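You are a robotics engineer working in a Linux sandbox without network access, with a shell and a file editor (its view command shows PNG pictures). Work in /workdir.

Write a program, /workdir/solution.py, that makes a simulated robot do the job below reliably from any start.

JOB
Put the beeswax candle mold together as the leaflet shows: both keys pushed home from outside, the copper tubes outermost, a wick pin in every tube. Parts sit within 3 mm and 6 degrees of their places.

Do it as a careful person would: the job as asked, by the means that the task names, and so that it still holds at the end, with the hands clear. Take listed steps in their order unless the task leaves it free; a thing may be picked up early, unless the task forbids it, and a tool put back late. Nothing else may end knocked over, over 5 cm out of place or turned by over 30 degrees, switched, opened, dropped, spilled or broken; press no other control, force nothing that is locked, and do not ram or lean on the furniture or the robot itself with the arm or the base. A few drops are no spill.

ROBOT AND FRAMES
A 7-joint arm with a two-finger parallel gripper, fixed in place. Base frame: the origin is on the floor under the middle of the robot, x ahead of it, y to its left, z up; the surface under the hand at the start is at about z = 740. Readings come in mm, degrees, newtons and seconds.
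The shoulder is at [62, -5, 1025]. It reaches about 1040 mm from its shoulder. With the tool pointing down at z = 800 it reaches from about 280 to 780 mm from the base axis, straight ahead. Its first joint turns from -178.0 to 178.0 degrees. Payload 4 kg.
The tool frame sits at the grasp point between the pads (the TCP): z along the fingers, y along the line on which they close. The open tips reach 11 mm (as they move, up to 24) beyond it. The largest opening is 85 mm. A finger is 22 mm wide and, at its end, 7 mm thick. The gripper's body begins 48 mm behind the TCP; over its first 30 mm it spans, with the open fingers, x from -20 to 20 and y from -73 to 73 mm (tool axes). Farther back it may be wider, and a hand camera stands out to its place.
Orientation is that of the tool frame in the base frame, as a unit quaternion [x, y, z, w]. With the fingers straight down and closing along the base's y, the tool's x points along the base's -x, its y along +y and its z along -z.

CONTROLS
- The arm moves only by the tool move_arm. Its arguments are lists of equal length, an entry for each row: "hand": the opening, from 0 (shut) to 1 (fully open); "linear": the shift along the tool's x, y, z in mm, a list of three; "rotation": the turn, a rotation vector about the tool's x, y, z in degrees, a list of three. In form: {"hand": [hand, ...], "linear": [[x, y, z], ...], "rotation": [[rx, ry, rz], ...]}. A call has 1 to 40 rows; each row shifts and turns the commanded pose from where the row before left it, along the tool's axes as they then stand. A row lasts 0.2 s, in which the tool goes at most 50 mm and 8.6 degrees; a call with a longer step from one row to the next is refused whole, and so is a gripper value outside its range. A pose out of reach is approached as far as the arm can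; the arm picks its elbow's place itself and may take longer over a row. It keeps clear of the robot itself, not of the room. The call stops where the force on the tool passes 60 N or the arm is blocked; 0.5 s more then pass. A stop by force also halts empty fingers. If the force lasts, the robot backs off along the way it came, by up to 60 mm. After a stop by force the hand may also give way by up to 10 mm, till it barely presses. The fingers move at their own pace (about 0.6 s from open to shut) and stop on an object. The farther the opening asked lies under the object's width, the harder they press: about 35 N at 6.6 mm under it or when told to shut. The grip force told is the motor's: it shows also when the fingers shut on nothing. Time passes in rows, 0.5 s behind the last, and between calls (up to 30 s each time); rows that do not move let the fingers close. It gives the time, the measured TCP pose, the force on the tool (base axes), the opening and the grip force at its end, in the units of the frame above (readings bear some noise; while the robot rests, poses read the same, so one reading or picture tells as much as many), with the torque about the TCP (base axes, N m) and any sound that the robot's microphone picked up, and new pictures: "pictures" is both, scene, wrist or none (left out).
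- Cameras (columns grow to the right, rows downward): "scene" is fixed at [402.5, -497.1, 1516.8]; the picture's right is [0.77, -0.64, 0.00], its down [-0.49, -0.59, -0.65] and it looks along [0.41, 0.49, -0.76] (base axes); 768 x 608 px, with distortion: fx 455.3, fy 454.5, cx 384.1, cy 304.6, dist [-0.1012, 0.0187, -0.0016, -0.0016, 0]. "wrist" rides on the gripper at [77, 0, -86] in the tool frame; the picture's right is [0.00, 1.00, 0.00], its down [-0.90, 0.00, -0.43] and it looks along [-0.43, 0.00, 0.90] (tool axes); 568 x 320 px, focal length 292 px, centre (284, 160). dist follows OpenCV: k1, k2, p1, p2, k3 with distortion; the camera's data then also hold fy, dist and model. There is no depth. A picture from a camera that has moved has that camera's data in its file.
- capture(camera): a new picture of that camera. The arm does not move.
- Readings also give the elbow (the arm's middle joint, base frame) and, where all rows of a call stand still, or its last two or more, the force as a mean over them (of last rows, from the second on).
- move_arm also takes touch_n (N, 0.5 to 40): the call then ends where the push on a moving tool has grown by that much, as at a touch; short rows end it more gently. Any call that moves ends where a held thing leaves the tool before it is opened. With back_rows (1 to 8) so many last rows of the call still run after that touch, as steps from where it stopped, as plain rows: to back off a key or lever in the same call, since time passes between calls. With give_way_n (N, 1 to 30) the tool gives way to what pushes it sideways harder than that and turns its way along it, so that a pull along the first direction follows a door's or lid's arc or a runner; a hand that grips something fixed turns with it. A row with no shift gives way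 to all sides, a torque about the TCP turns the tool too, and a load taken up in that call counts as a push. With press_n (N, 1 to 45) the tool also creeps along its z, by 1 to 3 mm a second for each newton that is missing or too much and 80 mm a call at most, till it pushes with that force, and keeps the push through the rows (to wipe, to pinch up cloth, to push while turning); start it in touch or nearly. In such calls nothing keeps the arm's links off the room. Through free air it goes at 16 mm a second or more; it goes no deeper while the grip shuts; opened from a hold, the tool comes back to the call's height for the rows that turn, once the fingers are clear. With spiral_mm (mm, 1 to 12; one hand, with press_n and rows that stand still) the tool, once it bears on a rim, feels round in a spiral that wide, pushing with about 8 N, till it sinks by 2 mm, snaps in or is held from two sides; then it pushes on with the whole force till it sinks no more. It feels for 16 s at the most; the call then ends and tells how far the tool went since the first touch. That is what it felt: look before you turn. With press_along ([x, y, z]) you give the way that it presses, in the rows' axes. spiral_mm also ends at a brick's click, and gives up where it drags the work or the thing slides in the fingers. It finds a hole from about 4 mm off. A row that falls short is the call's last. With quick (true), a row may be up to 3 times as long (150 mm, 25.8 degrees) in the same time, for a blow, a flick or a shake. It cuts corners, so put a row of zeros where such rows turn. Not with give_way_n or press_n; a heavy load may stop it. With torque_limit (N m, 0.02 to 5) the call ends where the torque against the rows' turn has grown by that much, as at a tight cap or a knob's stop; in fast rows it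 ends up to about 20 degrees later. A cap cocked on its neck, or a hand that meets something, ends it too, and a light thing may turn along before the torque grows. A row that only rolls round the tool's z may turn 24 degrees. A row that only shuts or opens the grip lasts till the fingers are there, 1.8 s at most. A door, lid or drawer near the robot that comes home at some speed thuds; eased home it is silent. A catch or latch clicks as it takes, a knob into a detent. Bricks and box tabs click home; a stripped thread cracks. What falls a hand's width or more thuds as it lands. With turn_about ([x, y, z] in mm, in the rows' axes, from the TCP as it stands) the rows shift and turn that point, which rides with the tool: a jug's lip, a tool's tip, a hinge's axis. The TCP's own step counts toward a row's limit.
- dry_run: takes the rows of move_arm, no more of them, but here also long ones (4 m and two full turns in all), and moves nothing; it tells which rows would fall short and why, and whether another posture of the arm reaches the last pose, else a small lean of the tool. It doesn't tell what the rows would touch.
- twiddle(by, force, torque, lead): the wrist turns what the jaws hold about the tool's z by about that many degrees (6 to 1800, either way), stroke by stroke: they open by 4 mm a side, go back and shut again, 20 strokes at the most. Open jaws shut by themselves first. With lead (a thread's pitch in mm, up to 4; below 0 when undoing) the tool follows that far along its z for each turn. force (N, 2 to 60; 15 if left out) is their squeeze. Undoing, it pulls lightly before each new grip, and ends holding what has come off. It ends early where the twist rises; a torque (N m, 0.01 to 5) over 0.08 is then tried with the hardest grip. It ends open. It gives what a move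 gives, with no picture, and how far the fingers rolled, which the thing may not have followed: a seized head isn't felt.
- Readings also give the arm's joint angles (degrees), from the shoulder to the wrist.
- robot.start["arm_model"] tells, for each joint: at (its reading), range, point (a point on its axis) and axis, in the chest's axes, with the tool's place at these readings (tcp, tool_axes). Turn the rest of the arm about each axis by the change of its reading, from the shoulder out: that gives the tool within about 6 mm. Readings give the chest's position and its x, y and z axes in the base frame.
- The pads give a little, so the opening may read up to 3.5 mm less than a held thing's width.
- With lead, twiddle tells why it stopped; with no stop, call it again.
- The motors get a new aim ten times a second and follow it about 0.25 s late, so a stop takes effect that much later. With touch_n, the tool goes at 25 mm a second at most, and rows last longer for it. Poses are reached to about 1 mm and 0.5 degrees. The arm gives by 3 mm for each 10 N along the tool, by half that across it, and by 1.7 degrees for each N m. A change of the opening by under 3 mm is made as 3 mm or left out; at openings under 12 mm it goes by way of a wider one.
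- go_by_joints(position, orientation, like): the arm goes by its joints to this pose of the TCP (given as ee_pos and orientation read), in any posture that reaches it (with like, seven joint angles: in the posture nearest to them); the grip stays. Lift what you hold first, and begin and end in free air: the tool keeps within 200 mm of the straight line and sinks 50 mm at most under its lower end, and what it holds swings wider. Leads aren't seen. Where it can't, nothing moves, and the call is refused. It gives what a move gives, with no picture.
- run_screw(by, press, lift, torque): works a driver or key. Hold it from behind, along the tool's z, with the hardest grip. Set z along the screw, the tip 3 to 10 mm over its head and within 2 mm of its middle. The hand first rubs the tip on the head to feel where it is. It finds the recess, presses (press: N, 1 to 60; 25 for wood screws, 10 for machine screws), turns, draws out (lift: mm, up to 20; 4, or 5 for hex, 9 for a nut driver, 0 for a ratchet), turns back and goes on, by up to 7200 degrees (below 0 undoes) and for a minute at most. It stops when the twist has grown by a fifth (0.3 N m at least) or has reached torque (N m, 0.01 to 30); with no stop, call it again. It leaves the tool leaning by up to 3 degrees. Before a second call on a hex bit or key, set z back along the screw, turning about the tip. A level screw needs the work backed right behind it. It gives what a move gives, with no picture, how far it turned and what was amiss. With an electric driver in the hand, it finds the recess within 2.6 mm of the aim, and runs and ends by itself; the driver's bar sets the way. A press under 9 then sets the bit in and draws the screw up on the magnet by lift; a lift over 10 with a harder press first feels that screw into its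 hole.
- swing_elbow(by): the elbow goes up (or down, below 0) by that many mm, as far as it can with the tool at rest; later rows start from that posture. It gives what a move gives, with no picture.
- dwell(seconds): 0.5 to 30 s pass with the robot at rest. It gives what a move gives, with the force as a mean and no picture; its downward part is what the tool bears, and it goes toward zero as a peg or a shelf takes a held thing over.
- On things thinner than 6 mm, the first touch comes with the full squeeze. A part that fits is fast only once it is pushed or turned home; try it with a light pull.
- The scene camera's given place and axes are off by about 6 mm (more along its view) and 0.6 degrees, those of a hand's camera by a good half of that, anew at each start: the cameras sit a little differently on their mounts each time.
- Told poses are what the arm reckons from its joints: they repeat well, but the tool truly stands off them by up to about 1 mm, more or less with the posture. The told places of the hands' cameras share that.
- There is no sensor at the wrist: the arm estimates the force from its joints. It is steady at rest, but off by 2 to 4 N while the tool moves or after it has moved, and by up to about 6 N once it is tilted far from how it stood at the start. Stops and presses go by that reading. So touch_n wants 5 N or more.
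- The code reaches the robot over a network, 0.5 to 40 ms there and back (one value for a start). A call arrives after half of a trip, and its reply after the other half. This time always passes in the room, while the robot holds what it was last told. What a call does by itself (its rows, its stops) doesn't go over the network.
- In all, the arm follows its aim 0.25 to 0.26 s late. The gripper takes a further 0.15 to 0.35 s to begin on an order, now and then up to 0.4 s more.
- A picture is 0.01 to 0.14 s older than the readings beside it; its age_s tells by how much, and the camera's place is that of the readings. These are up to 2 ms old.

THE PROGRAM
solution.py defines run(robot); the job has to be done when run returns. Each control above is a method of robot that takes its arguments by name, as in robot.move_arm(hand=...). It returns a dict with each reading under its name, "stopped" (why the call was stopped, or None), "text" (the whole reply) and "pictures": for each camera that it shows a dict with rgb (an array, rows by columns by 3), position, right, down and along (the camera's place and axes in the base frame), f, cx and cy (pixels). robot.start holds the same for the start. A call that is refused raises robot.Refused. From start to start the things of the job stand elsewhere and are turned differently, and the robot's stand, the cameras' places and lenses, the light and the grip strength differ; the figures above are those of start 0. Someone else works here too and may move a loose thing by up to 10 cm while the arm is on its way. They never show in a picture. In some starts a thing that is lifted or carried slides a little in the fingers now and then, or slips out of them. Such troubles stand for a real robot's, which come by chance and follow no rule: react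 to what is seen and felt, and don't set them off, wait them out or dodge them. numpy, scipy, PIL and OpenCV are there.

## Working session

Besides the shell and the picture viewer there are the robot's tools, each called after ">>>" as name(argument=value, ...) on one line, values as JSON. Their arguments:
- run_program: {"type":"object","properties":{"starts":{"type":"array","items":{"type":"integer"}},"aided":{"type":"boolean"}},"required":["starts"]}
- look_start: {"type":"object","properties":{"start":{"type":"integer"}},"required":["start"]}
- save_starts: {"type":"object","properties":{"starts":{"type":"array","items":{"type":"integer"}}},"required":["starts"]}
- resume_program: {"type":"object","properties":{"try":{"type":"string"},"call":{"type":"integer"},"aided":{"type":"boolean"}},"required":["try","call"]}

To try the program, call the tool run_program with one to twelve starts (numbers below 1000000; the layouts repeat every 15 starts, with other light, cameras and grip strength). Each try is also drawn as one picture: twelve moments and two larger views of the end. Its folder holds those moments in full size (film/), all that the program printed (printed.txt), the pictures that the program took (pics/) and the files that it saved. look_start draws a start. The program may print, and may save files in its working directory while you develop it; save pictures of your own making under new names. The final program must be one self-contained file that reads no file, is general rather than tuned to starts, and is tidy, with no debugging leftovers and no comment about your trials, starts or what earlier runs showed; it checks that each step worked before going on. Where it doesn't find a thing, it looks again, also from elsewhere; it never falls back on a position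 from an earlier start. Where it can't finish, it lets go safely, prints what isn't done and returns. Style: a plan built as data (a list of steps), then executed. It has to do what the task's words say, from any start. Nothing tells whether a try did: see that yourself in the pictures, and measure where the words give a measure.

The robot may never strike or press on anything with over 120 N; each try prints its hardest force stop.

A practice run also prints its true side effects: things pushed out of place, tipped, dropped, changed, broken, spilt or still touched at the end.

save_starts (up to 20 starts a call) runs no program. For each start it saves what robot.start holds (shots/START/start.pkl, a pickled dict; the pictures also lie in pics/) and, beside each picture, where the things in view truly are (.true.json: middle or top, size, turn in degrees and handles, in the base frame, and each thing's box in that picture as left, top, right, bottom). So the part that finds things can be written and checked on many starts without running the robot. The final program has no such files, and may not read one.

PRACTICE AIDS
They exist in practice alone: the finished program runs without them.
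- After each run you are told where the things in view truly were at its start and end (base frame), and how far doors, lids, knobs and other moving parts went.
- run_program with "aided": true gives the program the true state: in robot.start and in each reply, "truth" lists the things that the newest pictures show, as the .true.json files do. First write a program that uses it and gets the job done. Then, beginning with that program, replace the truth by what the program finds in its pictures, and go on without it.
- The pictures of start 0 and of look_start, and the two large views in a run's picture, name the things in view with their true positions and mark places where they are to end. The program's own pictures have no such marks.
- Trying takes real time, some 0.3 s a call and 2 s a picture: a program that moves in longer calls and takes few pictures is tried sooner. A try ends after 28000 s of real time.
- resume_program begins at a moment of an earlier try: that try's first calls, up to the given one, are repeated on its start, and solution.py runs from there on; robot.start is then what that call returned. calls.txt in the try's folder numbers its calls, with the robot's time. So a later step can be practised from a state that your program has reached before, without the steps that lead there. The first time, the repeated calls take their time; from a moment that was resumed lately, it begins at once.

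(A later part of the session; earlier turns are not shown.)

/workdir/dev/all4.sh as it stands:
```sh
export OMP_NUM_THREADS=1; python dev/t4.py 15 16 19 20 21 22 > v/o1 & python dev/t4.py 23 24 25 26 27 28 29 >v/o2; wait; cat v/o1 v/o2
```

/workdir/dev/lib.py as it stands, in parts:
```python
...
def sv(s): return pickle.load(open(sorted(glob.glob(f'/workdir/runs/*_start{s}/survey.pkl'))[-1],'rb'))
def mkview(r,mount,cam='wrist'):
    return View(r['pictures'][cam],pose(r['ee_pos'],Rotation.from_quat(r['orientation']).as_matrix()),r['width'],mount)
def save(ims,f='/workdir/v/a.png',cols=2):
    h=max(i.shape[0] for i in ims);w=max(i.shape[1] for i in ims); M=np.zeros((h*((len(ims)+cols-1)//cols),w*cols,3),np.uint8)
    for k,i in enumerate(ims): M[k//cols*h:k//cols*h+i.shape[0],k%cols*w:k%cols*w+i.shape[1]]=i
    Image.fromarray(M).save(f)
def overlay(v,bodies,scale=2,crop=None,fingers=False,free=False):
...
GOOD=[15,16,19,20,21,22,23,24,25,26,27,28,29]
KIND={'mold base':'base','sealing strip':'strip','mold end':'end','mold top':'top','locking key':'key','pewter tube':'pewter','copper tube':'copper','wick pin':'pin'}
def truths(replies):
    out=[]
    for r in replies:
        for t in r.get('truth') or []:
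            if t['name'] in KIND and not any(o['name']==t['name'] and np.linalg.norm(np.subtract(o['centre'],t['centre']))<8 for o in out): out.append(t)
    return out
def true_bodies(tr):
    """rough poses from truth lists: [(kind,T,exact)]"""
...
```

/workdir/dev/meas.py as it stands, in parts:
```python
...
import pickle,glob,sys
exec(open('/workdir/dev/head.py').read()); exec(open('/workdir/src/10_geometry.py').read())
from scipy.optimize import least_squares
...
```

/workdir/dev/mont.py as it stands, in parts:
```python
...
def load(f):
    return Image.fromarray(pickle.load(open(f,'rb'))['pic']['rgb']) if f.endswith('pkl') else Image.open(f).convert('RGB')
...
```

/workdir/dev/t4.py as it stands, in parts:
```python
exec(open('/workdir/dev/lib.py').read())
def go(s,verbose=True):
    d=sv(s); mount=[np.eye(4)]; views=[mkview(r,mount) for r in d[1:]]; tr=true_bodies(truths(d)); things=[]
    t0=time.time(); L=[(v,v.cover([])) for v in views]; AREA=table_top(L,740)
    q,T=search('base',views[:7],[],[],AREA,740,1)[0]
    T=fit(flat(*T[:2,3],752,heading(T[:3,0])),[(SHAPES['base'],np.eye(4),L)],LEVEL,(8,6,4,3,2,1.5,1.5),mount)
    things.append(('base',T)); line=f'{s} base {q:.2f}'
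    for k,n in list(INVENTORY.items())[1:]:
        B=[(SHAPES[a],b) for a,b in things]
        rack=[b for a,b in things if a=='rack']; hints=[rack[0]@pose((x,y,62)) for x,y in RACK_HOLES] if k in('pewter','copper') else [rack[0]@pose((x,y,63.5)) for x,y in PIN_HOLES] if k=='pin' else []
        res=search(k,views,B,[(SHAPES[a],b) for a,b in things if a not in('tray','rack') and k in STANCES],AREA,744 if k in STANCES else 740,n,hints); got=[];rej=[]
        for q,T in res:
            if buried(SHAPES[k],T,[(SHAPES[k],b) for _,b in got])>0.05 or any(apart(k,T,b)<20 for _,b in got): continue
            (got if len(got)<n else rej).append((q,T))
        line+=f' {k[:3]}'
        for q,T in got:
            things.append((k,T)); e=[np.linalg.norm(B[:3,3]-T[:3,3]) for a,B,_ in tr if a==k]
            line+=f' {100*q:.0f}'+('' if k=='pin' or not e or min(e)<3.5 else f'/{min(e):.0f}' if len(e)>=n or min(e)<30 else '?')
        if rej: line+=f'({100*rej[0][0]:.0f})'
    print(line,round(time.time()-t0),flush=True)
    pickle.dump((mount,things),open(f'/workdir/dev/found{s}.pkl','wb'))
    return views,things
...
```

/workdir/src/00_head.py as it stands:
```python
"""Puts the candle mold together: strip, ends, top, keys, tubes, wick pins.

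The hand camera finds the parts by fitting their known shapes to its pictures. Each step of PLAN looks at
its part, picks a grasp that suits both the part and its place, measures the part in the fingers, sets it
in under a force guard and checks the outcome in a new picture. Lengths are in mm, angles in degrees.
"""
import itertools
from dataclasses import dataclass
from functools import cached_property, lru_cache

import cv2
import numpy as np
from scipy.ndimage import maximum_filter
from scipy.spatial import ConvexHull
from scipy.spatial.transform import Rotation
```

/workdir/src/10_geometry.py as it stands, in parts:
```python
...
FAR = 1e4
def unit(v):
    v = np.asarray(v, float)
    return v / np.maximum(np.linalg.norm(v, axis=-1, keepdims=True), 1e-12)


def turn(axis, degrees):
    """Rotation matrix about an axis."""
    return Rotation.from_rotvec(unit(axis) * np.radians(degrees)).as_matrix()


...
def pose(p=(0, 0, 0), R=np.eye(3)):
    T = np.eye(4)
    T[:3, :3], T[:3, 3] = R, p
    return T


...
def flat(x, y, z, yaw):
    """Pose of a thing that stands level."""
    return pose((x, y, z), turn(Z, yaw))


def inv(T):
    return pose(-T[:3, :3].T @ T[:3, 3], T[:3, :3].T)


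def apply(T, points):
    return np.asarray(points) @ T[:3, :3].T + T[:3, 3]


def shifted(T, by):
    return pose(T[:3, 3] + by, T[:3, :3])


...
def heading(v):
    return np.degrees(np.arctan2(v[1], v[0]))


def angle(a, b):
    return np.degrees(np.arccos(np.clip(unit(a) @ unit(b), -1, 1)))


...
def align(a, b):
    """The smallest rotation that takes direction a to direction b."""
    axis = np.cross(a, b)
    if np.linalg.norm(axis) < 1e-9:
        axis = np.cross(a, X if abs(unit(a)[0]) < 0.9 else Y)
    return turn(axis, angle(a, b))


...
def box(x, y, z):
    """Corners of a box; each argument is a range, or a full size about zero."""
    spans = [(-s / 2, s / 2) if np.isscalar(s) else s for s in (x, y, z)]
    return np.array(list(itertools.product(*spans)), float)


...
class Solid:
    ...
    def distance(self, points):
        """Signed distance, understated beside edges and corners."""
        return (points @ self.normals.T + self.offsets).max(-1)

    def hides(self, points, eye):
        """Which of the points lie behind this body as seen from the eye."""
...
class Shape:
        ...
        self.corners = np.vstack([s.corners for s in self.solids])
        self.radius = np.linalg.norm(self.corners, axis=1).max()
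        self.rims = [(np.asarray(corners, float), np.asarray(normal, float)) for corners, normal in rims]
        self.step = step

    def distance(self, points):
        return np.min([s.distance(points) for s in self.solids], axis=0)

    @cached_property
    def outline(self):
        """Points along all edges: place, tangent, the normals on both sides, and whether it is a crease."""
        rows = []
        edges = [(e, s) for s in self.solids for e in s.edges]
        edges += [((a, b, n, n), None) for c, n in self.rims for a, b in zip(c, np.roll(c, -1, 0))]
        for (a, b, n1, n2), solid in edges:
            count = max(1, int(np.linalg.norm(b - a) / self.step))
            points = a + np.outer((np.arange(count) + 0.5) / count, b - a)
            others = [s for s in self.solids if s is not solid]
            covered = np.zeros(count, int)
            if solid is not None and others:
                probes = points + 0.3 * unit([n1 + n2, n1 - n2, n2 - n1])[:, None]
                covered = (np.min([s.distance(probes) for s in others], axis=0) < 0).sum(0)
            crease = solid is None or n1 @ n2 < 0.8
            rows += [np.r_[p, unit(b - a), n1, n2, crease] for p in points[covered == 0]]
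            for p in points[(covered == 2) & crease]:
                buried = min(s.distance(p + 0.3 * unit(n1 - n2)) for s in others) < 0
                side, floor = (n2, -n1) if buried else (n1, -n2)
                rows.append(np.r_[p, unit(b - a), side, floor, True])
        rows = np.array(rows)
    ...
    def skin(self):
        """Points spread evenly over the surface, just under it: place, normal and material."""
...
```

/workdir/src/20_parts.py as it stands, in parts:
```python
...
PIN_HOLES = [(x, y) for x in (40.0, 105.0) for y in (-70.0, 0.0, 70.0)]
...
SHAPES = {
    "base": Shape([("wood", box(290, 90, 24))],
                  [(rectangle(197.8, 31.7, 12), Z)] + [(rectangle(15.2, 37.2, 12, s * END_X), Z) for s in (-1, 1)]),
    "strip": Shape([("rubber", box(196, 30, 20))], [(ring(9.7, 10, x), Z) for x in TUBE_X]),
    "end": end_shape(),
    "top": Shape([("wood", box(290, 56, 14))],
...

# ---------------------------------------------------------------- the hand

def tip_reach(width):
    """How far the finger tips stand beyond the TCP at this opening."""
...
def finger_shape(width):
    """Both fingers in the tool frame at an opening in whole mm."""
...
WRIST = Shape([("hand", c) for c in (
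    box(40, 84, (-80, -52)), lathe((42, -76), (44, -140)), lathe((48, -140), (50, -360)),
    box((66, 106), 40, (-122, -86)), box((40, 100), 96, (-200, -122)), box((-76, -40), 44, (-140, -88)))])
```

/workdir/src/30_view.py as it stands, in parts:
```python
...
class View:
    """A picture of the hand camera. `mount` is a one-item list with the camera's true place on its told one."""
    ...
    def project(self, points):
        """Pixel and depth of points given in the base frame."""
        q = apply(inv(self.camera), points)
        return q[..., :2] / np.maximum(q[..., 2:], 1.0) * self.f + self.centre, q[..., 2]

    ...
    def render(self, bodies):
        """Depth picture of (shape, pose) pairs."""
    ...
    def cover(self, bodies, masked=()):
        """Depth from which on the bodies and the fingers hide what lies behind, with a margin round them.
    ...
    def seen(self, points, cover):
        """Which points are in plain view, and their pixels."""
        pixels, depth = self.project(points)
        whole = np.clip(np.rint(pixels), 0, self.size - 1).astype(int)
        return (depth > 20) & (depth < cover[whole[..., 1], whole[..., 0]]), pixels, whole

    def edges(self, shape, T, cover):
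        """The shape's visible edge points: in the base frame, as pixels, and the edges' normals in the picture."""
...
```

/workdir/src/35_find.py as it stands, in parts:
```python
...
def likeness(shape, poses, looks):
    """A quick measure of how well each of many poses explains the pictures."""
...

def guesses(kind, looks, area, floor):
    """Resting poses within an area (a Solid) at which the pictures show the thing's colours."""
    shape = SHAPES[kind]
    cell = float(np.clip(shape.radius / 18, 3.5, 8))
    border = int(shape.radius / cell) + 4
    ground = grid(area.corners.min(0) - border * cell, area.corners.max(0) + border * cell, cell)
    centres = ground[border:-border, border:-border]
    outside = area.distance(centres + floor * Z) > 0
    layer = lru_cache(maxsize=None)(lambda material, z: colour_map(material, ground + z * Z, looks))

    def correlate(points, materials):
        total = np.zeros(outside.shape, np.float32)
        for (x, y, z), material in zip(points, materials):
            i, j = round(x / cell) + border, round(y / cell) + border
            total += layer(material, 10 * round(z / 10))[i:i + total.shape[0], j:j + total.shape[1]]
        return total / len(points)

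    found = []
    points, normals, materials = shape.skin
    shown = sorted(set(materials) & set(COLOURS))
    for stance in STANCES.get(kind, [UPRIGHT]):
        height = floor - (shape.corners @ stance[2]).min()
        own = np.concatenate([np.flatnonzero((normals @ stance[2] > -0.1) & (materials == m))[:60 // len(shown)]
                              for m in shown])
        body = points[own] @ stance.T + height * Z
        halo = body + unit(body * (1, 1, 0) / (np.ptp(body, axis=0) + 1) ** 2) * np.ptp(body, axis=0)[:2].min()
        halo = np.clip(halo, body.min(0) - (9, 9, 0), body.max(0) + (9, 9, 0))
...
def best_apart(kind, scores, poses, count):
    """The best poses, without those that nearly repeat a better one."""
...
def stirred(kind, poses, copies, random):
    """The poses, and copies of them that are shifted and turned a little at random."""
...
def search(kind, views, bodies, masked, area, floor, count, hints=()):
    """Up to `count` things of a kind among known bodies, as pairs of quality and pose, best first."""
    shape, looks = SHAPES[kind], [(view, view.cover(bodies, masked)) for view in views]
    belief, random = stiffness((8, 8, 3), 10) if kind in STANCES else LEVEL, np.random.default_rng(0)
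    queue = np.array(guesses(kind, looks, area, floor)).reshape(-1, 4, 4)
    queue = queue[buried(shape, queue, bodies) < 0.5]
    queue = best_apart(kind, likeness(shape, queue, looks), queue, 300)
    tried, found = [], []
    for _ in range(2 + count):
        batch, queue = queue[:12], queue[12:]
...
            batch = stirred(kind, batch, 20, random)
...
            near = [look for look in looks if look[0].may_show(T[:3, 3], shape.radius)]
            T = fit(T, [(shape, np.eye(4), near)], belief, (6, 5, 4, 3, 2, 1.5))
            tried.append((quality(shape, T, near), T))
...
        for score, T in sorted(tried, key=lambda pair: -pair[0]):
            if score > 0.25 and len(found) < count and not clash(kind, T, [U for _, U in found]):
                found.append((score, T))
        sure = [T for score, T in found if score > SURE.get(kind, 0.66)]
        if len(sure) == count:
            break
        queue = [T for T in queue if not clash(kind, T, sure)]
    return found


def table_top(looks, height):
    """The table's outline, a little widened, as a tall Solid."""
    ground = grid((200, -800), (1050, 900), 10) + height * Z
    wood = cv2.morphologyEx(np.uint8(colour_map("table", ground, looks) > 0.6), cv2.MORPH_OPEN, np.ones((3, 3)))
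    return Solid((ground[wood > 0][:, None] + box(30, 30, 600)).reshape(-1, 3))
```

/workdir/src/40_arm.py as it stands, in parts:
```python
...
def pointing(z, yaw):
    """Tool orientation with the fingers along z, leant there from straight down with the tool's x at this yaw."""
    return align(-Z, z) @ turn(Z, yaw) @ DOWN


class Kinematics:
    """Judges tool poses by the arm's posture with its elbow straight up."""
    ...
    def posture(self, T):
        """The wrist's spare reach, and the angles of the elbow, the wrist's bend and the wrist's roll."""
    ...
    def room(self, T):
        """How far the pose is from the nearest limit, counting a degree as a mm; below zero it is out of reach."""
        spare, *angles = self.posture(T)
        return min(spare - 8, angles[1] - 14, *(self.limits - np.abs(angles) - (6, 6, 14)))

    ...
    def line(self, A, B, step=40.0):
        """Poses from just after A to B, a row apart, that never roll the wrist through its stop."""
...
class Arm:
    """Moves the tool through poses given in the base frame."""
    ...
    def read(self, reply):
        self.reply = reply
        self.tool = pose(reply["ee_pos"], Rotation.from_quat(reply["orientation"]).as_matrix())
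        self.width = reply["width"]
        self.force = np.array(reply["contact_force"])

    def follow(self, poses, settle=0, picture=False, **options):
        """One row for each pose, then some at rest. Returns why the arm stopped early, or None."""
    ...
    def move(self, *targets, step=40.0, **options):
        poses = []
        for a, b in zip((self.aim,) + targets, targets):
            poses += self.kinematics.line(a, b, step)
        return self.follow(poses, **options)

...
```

```bash
cd /workdir && python - <<'E'
p='/workdir/src/35_find.py'; s=open(p).read()
s=s.replace('''        batch, queue = queue[:14], queue[14:]
        for keep in (14, 10, 8):
            batch = stirred(kind, batch, 20, random)
            batch = best_apart(kind, likeness(shape, batch, looks), batch, keep)
        for T in batch + list(stirred(kind, [T for score, T in found if score < 0.75], 4, random)):
''','''        batch, queue = queue[:12], queue[12:]
        for _ in range(3):
            batch = stirred(kind, batch, 20, random)
            batch = batch[likeness(shape, batch, looks).reshape(-1, 20).argmax(1) + np.arange(0, len(batch), 20)]
        for T in [*batch, *hints, *stirred(kind, [T for score, T in found if score < 0.78], 4, random)]:
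''').replace("        found = []\n        for score, T in sorted(tried","        found, hints = [], ()\n        for score, T in sorted(tried").replace("guesses(kind, looks, area, floor) + list(hints)","guesses(kind, looks, area, floor)")
open(p,'w').write(s)
p='/workdir/dev/t4.py'; s=open(p).read()
s=s.replace("if k in('pewter','copper') else []","if k in('pewter','copper') else [rack[0]@pose((x,y,63.5)) for x,y in PIN_HOLES] if k=='pin' else []")
open(p,'w').write(s)
E
cat > dev/t7.py <<'E'
exec(open('/workdir/dev/lib.py').read())
ims=[]; kind=sys.argv[1]
for s in GOOD:
    mount,things=pickle.load(open(f'/workdir/dev/found{s}.pkl','rb')); d=sv(s); views=[mkview(r,mount) for r in d[1:]]; tr=true_bodies(truths(d))
    B=[(SHAPES[a],b) for a,b in things]
    for n,(k,T) in enumerate(things):
        e=[np.linalg.norm(b[:3,3]-T[:3,3]) for a,b,_ in tr if a==k]
        if k!=kind or min(e)<5: continue
        vs=sorted(views,key=lambda v:-len(v.edges(SHAPES[k],T,v.cover(B[:n]))[0]))[:2]; pair=[]
        for v in vs:
            c=v.project(T[:3,3])[0]; im=overlay(v,[(SHAPES[k],T)],2); pair.append(cv2.getRectSubPix(im,(240,200),tuple(2*c)))
        im=np.vstack(pair); cv2.putText(im,f'{s} z{T[2,3]:.0f} t{angle(T[:3,2],Z):.0f}',(2,14),0,.5,(255,255,255)); ims.append(im)
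save(ims[:21],cols=7)
E
sh dev/all4.sh; python dev/t7.py pewter
```

```text
15 base 0.72 rac 66 lea 58 top 77 end 62 58 str 64 tra 74 bin pin 62 48 46 40 40 36 pew 82 66 56 48/323 cop 63? 63 key 78 68 32
16 base 0.65 rac 76 lea 59 top 89 end 75 63/4 str 73 tra 79 bin 37 pin 66 64 59 58 57 52 pew 83 80 68 57 cop 78? 78 key 81 80 21
19 base 0.50 rac 66 lea 70 top 85 end 62 60 str 80 tra 71 bin 31 pin 58 50 48 44 41 40 pew 77 63/4 62/28 61 cop 78? 70 key 61/5 60/24 30
20 base 0.73 rac 80 lea 71 top 93 end 72 67 str 89 tra 84 bin 39 pin 66 64 62 61 56 55 pew 87 85 77 57/519 cop 75 53? key 85 81 20
21 base 0.68 rac 78 lea 69 top 89 end 73 71 str 92 tra 83 bin 42 pin 62 56 56 55 53 51 pew 78 67/12 66 63/318 cop 82? 80 key 85 80 19
22 base 0.64 rac 78 lea 71 top 85 end 68 66 str 82 tra 77 bin 44 pin 68 62 60 59 56 56 pew 83 80 78 73 cop 73? 70 key 72 66/21 17
23 base 0.84 rac 74 lea 66 top 85 end 68 66 str 88 tra 80 bin 40 pin 57 56 52 52 46 44 pew 83 80 75 74/15 cop 79? 78 key 85 83 17
24 base 0.78 rac 67 lea 59 top 85 end 66 64 str 82 tra 78 bin 37 pin 56 54 53 52 42 40 pew 83 78 68 52 cop 77? 72/4 key 84 75 21
25 base 0.61 rac 86 lea 73 top 92 end 75 72 str 89 tra 81 bin 27 pin 69 63 61 60 56 53 pew 81 81 66/485 62 cop 79 77? key 83 81 18
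26 base 0.72 rac 82 lea 68 top 92 end 79 74 str 88 tra 83 bin 46 pin 69 64 62 61 58 52 pew 86 82 77 74/15 cop 78? 76/20 key 86 85 15
27 base 0.76 rac 77 lea 64 top 79 end 73 68 str 76 tra 74 bin 54 pin 70 69 65 65 65 58 pew 83 79 62/180 60/4 cop 83/4 78? key 79 76 19
28 base 0.72 rac 36/146 lea 67 top 74 end 65 59 str 65 tra 76 bin 36 pin 49 43 41 40 39 35 pew 82 69/4 65/331 59 cop 77? 72/4 key 80 79 31
29 base 0.72 rac 69 lea 73 top 66 end 63 60 str 69 tra 75 bin pin 49 48 48 47 47 35 pew 80 71 61/557 56 cop 70 59? key 78 69 29
```

View /workdir/v/a.png

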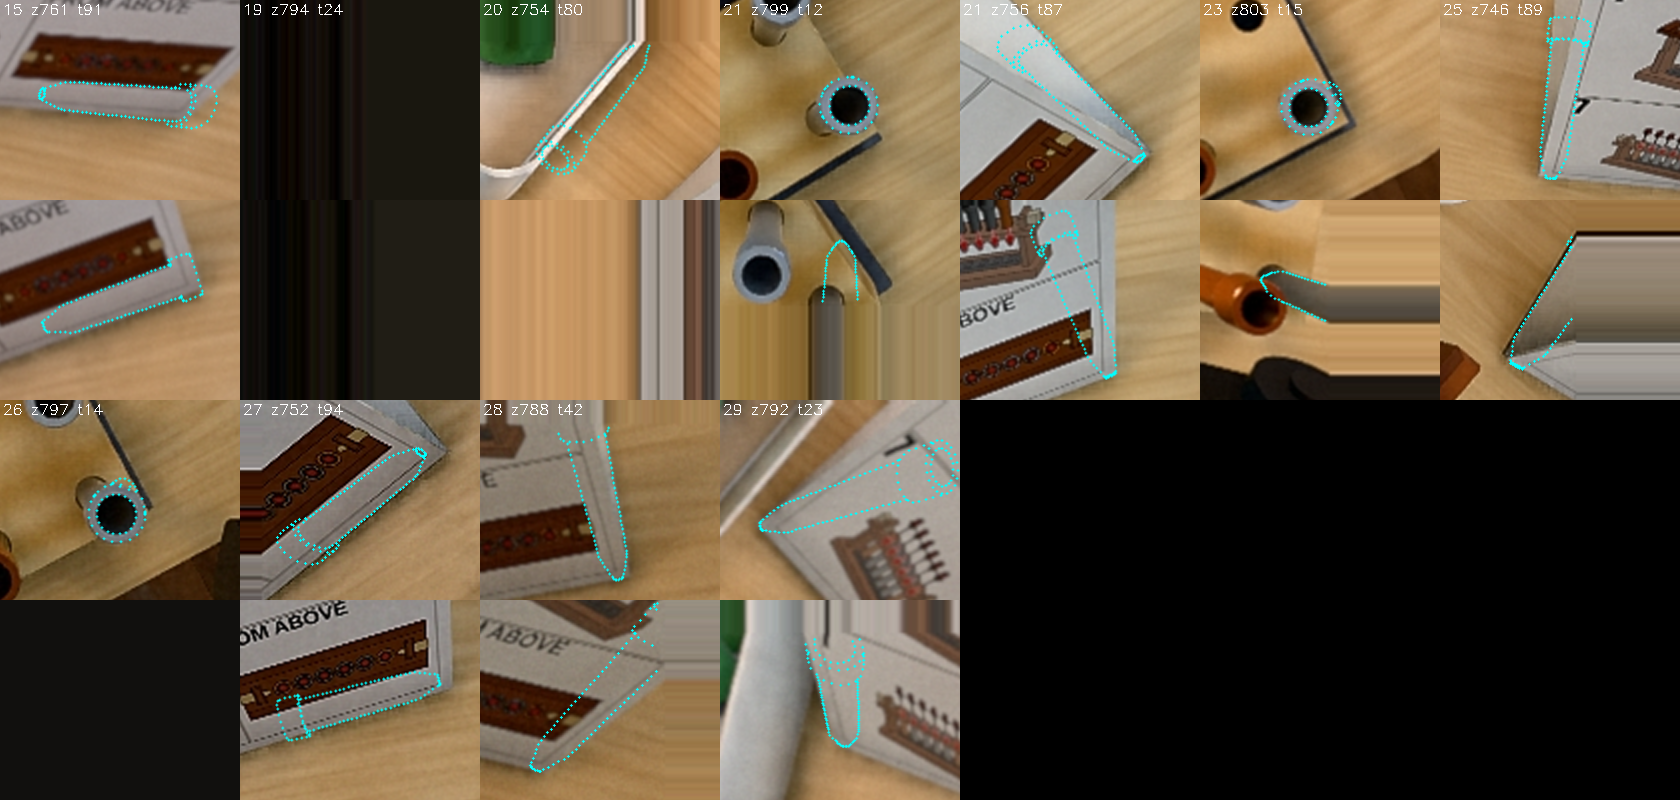

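```bash
cd /workdir && cat > dev/t3.py <<'E'
exec(open('/workdir/dev/lib.py').read())
ims=[]
for s in (20,25,27):
    mount,things=pickle.load(open(f'/workdir/dev/found{s}.pkl','rb')); d=sv(s); B=[(SHAPES[a],b) for a,b in things if a in('leaflet','bin')]
    print([(a,b[:3,3].round().tolist(),round(heading(b[:3,0]))) for a,b in things if a in('leaflet','bin')])
    vs=[mkview(d[i],mount) for i in(2,3)]; sc=mkview(d[0],[np.eye(4)],'scene')
    for v in vs+[sc]:
        im=v.rgb.copy()
        for b in B:
            m=(v.render([b])<FAR).astype(np.uint8); im[cv2.morphologyEx(m,cv2.MORPH_GRADIENT,np.ones((2,2)))>0]=(255,0,255)
        if v is sc: im=cv2.getRectSubPix(im,(568,320),tuple(v.project(np.array([850,300,850.]))[0]))
        ims.append(im)
save(ims,cols=3)
E
python dev/t3.py
```

```text
[('leaflet', [772.0, 170.0, 742.0], -6), ('bin', [802.0, 308.0, 739.0], 180)]
[('leaflet', [832.0, -57.0, 741.0], 9), ('bin', [783.0, 437.0, 740.0], -24)]
[('leaflet', [869.0, 115.0, 743.0], -173), ('bin', [933.0, 42.0, 740.0], -76)]
```

View /workdir/v/a.png

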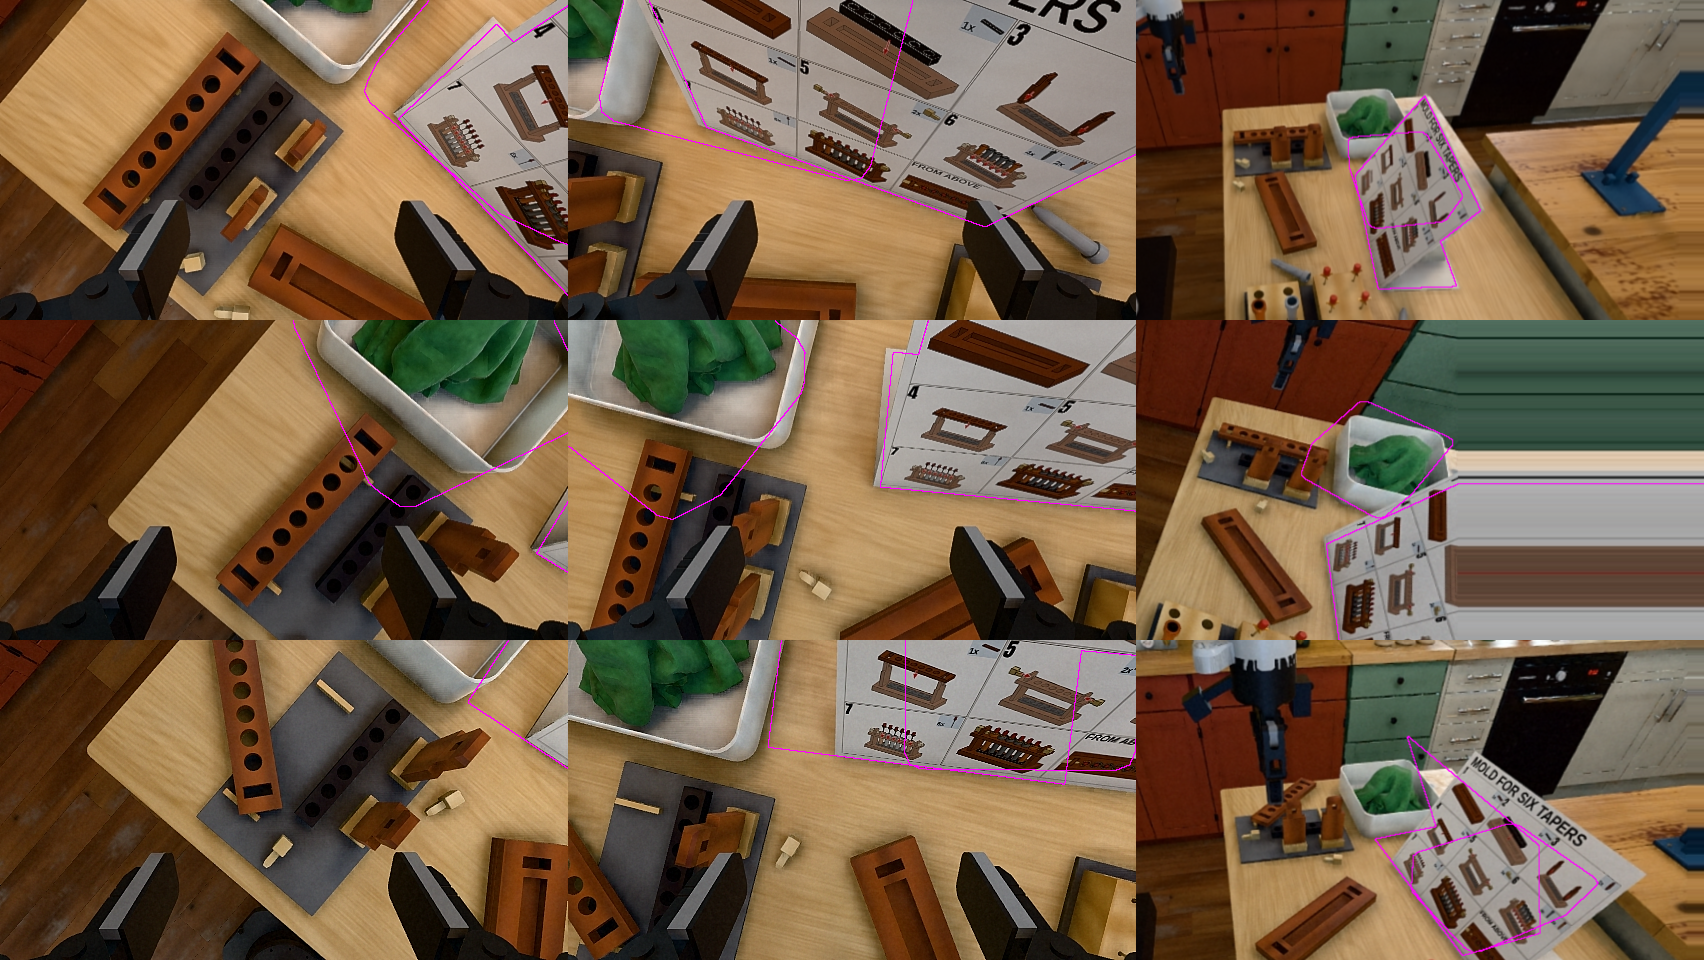

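```bash
cd /workdir
python - <<'E'
p='/workdir/src/10_geometry.py'; s=open(p).read()
s+='''
    @cached_property
    def cloud(self):
        """Points all over the surface, about one and a half steps apart, with the corners."""
        points = []
        for corners, _ in (facet for solid in self.solids for facet in solid.facets):
            count = int(np.linalg.norm(corners - np.roll(corners, 1, 0), axis=1).max() / self.step) + 1
            i, j = np.triu_indices(count + 1)
            points.append(np.column_stack([i, j - i, count - j]) @ corners / count)
        points = np.vstack(points)
        thinned = np.unique(np.floor(points / (1.5 * self.step)), axis=0, return_index=True)[1]
        return np.vstack([self.corners, points[thinned]]).astype(np.float32)
'''
open(p,'w').write(s)
p='/workdir/src/20_parts.py'; s=open(p).read()
s=s.replace("box((-76, -40), 44, (-140, -88)))])","box((-76, -40), 44, (-140, -88)))], step=8.0)")
s=s.replace('''

# ---------------------------------------------------------------- the hand''','''

@dataclass(eq=False)
class Thing:
    kind: str
    pose: np.ndarray
    place: np.ndarray = None  # its pose relative to the base, once it belongs to the mold

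    @property
    def shape(self):
        return SHAPES[self.kind]

    @property
    def body(self):
        return self.shape, self.pose


# ---------------------------------------------------------------- the hand''')
open(p,'w').write(s)
E
cat > src/50_plan.py <<'E'


# ---------------------------------------------------------------- planning

FREE = 25.0


def clearance(shape, poses, bodies, table):
    """For each pose, the shape's distance from the bodies and the table, up to FREE."""
    poses = np.float32(poses).reshape(-1, 4, 4)
    points = poses[:, :3, :3] @ shape.cloud.T + poses[:, :3, 3:]
    lows, highs = points.min(2), points.max(2)
    gaps = np.minimum(lows[:, 2] - table, FREE)
    for other, T in bodies:
        corners = apply(T, other.corners)
        low, high = corners.min(0) - FREE, corners.max(0) + FREE
        for k in np.flatnonzero(((lows < high) & (highs > low)).all(1)):
            near = points[k].T[((points[k].T > low) & (points[k].T < high)).all(1)]
            gaps[k] = other.distance(apply(inv(T), near)).min(initial=gaps[k])
    return gaps


class Planner:
    """Finds poses and ways for the hand among the things on the table."""

    def __init__(self, kinematics, things, table):
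        self.kinematics, self.things, self.table = kinematics, things, table

    def bodies(self, *without):
        return [thing.body for thing in self.things if thing not in without]

    def gap(self, poses, width, bodies, load=None):
        """For each tool pose, the room round the hand and its load (a shape and its pose in the hand)."""
        gaps = [clearance(finger_shape(round(width)), poses, bodies, self.table),
                clearance(WRIST, poses, bodies, self.table) - 5]
        if load:
            gaps.append(clearance(load[0], np.array(poses) @ load[1], bodies, self.table))
        return np.min(gaps, axis=0)

    def within_reach(self, T):
        """The pose, or else the nearest one in reach that lies level with it toward or away from the robot."""
        outward = unit((T[:3, 3] - self.kinematics.shoulder) * (1, 1, 0))
        tries = (shifted(T, outward * sign * by) for by in range(0, 200, 10) for sign in (-1, 1))
        return next((U for U in tries if self.kinematics.room(U) > 0), T)

    def route(self, A, B, width, bodies, load=None):
        """The waypoints of the lowest clear way from A to B."""
        def raised(T, height):
            return self.within_reach(shifted(T, (height - T[2, 3]) * Z)) if height > T[2, 3] + 1 else T

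        middle = (A[:3, 3] + B[:3, 3]) / 2
        hub = pose(np.r_[500 * unit(middle[:2]), 1060], pointing(-Z, (self.kinematics.yaw(A) + self.kinematics.yaw(B)) / 2))
        heights = np.arange(min(A[2, 3], B[2, 3]), max(A[2, 3], B[2, 3], 1100) + 30, 30)
        ways = [[raised(A, h), raised(B, h), B] for h in heights]
        ways += [[raised(A, h), hub, raised(B, h), B] for h in heights[::2]]
        needed = min(15, self.gap([A, B], width, bodies, load).min() - 1.5)
        best = (-np.inf, None)
        for way_points in ways:
            poses = [T for a, b in zip([A] + way_points, way_points) for T in self.kinematics.line(a, b, 16)]
            far = np.array([min(np.linalg.norm((T - end)[:3, 3]) for end in (A, B)) for T in poses])
            spare = min(min(self.kinematics.room(T) for T in poses[::2]) / 4 + 1.5,
                        (self.gap(poses, width, bodies, load) - np.minimum(needed + far / 4, 18)).min())
            if spare >= 0:
                return way_points
            best = max(best, (spare, way_points), key=lambda pair: pair[0])
        if best[0] < -10:
            raise Trouble("no clear way for the hand")
        return best[1]

    def viewpoint(self, points, distance, like, view, bodies, load=None, seen_from=(), side=None):
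        """A tool pose near `like` whose camera shows the points well, and from elsewhere than those eyes did.
        `view` is any picture taken with the hand as it is now; `side` is a wished direction toward the camera."""
        centre, camera = points.mean(0), inv(view.tool) @ view.camera
        cover = view.cover([(load[0], view.tool @ load[1])] if load else [])
        sight = camera[:3, :3] @ unit([0, -0.14, 1])
        directions = [Z] + [turn(Z, a) @ turn(Y, lean) @ Z for lean in (18, 36) for a in range(0, 360, 45)]
        options = []
        for direction in directions:
            eye = centre + distance * direction
            open_to = np.ones(len(points), bool)
            for shape, T in bodies:
                if np.linalg.norm(np.cross(T[:3, 3] - centre, direction)) < shape.radius + np.ptp(points, axis=0).max():
                    for solid in shape.solids:
                        open_to &= ~solid.hides(apply(inv(T), points), apply(inv(T), eye))
            cost = sum(max(0, 40 - angle(direction, other - centre)) / 40 for other in seen_from)
            cost += 0 if side is None else angle(direction, side) / 25
            for yaw in heading(like[:3, 0]) + np.arange(0, 360, 30):
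                R = pointing(-Z, yaw)
                R = align(R @ sight, -direction) @ R
                T = pose(eye - R @ camera[:3, 3], R)
                if angle(R[:, 2], -Z) < 52 and self.kinematics.room(T) > 10:
                    shown = (view.seen(apply(view.tool @ inv(T), points), cover)[0] & open_to).mean()
                    turning = abs(self.kinematics.yaw(T) - self.kinematics.yaw(like)) + angle(R[:, 2], like[:3, 2])
                    options.append((cost - 3 * shown + turning / 250, T))
        for _, T in sorted(options, key=lambda option: option[0]):
            if self.gap([T], view.width, bodies, load)[0] > 17:
                return T
        if distance > 450:
            raise Trouble("no place to look from")
        return self.viewpoint(points, distance + 50, like, view, bodies, load, seen_from, side)
E
python - <<'E'
p='/workdir/src/00_head.py'; s=open(p).read()
s=s.replace('''from scipy.spatial.transform import Rotation
''','''from scipy.spatial.transform import Rotation


class Trouble(Exception):
    """Something did not go as meant; the step is tried afresh."""

''')
open(p,'w').write(s)
p='/workdir/src/40_arm.py'; s=open(p).read()
s+='''
    def unwind(self, T):
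        """Goes to a high, free pose by the joints, into the posture with the elbow up."""
        like = [float(heading(T[:3, 3])), 20.0, 0.0, 85.0, 0.0, 60.0, float(self.kinematics.posture(T)[3])]
        self.read(self.robot.go_by_joints(position=T[:3, 3].tolist(), like=like,
                                          orientation=Rotation.from_matrix(T[:3, :3]).as_quat().tolist()))
        self.aim = self.tool
'''
open(p,'w').write(s)
E
cat > src/60_sight.py <<'E'


# ---------------------------------------------------------------- looking

TABLE = 740.0
SURVEY = [(470, 540, 22), (470, 290, 22), (470, 40, 22), (470, -230, 22),
          (580, -330, 45), (580, -60, 45), (580, 200, 45), (560, 450, 45)]  # x, y and outward lean of the tool


class Bench:
    """The robot at its table: what it knows of the things there, and how it moves and looks among them."""

    def __init__(self, robot):
        self.arm = Arm(robot)
        self.things, self.mount = [], [np.eye(4)]
        self.planner = Planner(self.arm.kinematics, self.things, TABLE)
        self.bodies = self.planner.bodies
        self.held = self.hold = self.view = self.table_top = None

    def one(self, kind):
        return next((thing for thing in self.things if thing.kind == kind), None)

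    @property
    def load(self):
        return self.held and (self.held.shape, self.hold)

    def picture(self):
        reply = self.arm.reply
        if "wrist" not in (reply.get("pictures") or {}):
            self.arm.follow([], settle=1, picture=True)
        self.view = View(self.arm.reply["pictures"]["wrist"], self.arm.tool, self.arm.width, self.mount)
        return self.view

    def go(self, T):
        """Takes the hand to a pose by a clear way and returns the picture from there."""
        way_points = self.planner.route(self.arm.aim, T, self.arm.width, self.bodies(self.held), self.load)
        stop = self.arm.move(*way_points, step=30 if self.held else 40, settle=2, picture=True)
        if stop:
            raise Trouble(f"the arm stopped on its way: {stop}")
        return self.picture()

    def look(self, points, distance, without=(), like=None, seen_from=(), side=None):
        return self.go(self.planner.viewpoint(
            points, distance, self.arm.aim if like is None else like, self.view, self.bodies(self.held, *without),
            self.load, [view.camera[:3, 3] for view in seen_from], side))

    def look_round(self, thing, distance, sides):
        """Pictures of a level thing and the ground round it, from the sides at these angles to its x axis."""
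        points = apply(thing.pose, thing.shape.skin[0][:60] * (1.3, 1.3, 1))
        return [self.look(points, distance, self.things, side=thing.pose[:3, :3] @ turn(Z, a) @ turn(Y, 30) @ Z)
                for a in sides]

    def overview(self):
        """Pictures of the whole table from high above."""
        poses = [pose((x, y, 1080), pointing(turn(Z, y / 20) @ turn(Y, -lean) @ -Z, y / 20)) for x, y, lean in SURVEY]
        self.arm.move(pose(np.r_[self.arm.aim[:2, 3], max(1080, self.arm.aim[2, 3])], self.arm.aim[:3, :3]))
        self.arm.unwind(poses[0])
        views = []
        for T in poses:
            self.arm.move(T, settle=2, picture=True)
            views.append(self.picture())
        return views
E
cat > dev/build.sh <<'E'
#!/bin/sh
# build.sh [extra dev files] -> solution.py
cd /workdir; cat src/*.py "$@" > solution.py
E
cat > dev/e5.py <<'E'


import pickle,time
def run(robot):
    B=Bench(robot); out=[robot.start]; pic=B.picture
    def picture():
        v=pic(); out.append(B.arm.reply); K=B.arm.kinematics
        if 'out of reach' in B.arm.reply['text'] or np.abs(B.arm.reply['joint angles'][2])>45: print(len(out),B.arm.reply['joint angles'],round(K.room(B.arm.tool)))
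        return v
    B.picture=picture
    views=B.overview(); t=time.time()
    area=table_top([(v,v.cover([])) for v in views],TABLE)
    for k in('base','leaflet','rack','tray'):
        r=search(k,views,B.bodies(),[],area,TABLE,1)
        B.things.append(Thing(k,r[0][1])); print(k,round(r[0][0],2),end=' ')
    B.things.append(Thing('bin',flat(550,450,800,90))); B.things.append(Thing('bin',flat(550,-200,790,90)))
    B.look_round(B.one('base'),300,(0,90,180,270))
    B.look_round(B.one('rack'),350,(0,90,180,270))
    B.look_round(B.one('tray'),380,(200,320,90))
    print(round(time.time()-t),robot.start['joint angles'])
    pickle.dump(out,open('survey.pkl','wb'))
E
sh dev/build.sh dev/e5.py; python - <<'E'
exec(open('/workdir/dev/lib.py').read())
K=Kinematics(sv(22)[0])
for x,y,lean in SURVEY:
    T=pose((x, y, 1080), pointing(turn(Z, y / 20) @ turn(Y, -lean) @ -Z, y / 20)); print(T[:3,2],np.round(K.posture(T)),round(K.room(T)))
print(len(WRIST.cloud),len(finger_shape(85).cloud),{k:len(s.cloud) for k,s in SHAPES.items()})
E
```

```text
[ 0.33  0.17 -0.93] [ 65.  49.  73. -32.] 38
[ 0.36  0.09 -0.93] [212.  90.  58. -31.] 44
[ 0.37  0.01 -0.93] [283. 106.  54.  -6.] 33
[ 0.37 -0.07 -0.93] [237.  96.  56.  28.] 42
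[ 0.68 -0.2  -0.71] [242.  97.  29.  51.] 15
[ 0.71 -0.04 -0.71] [325. 114.  18.  18.] 4
[ 0.7   0.12 -0.71] [295. 108.  23. -44.] 9
[ 0.65  0.27 -0.71] [189.  85.  34. -53.] 20
1350 1298 {'base': 1992, 'strip': 568, 'end': 940, 'top': 1240, 'key': 414, 'pewter': 624, 'copper': 624, 'pin': 352, 'tray': 1012, 'rack': 1888, 'leaflet': 1136, 'bin': 1140}
```

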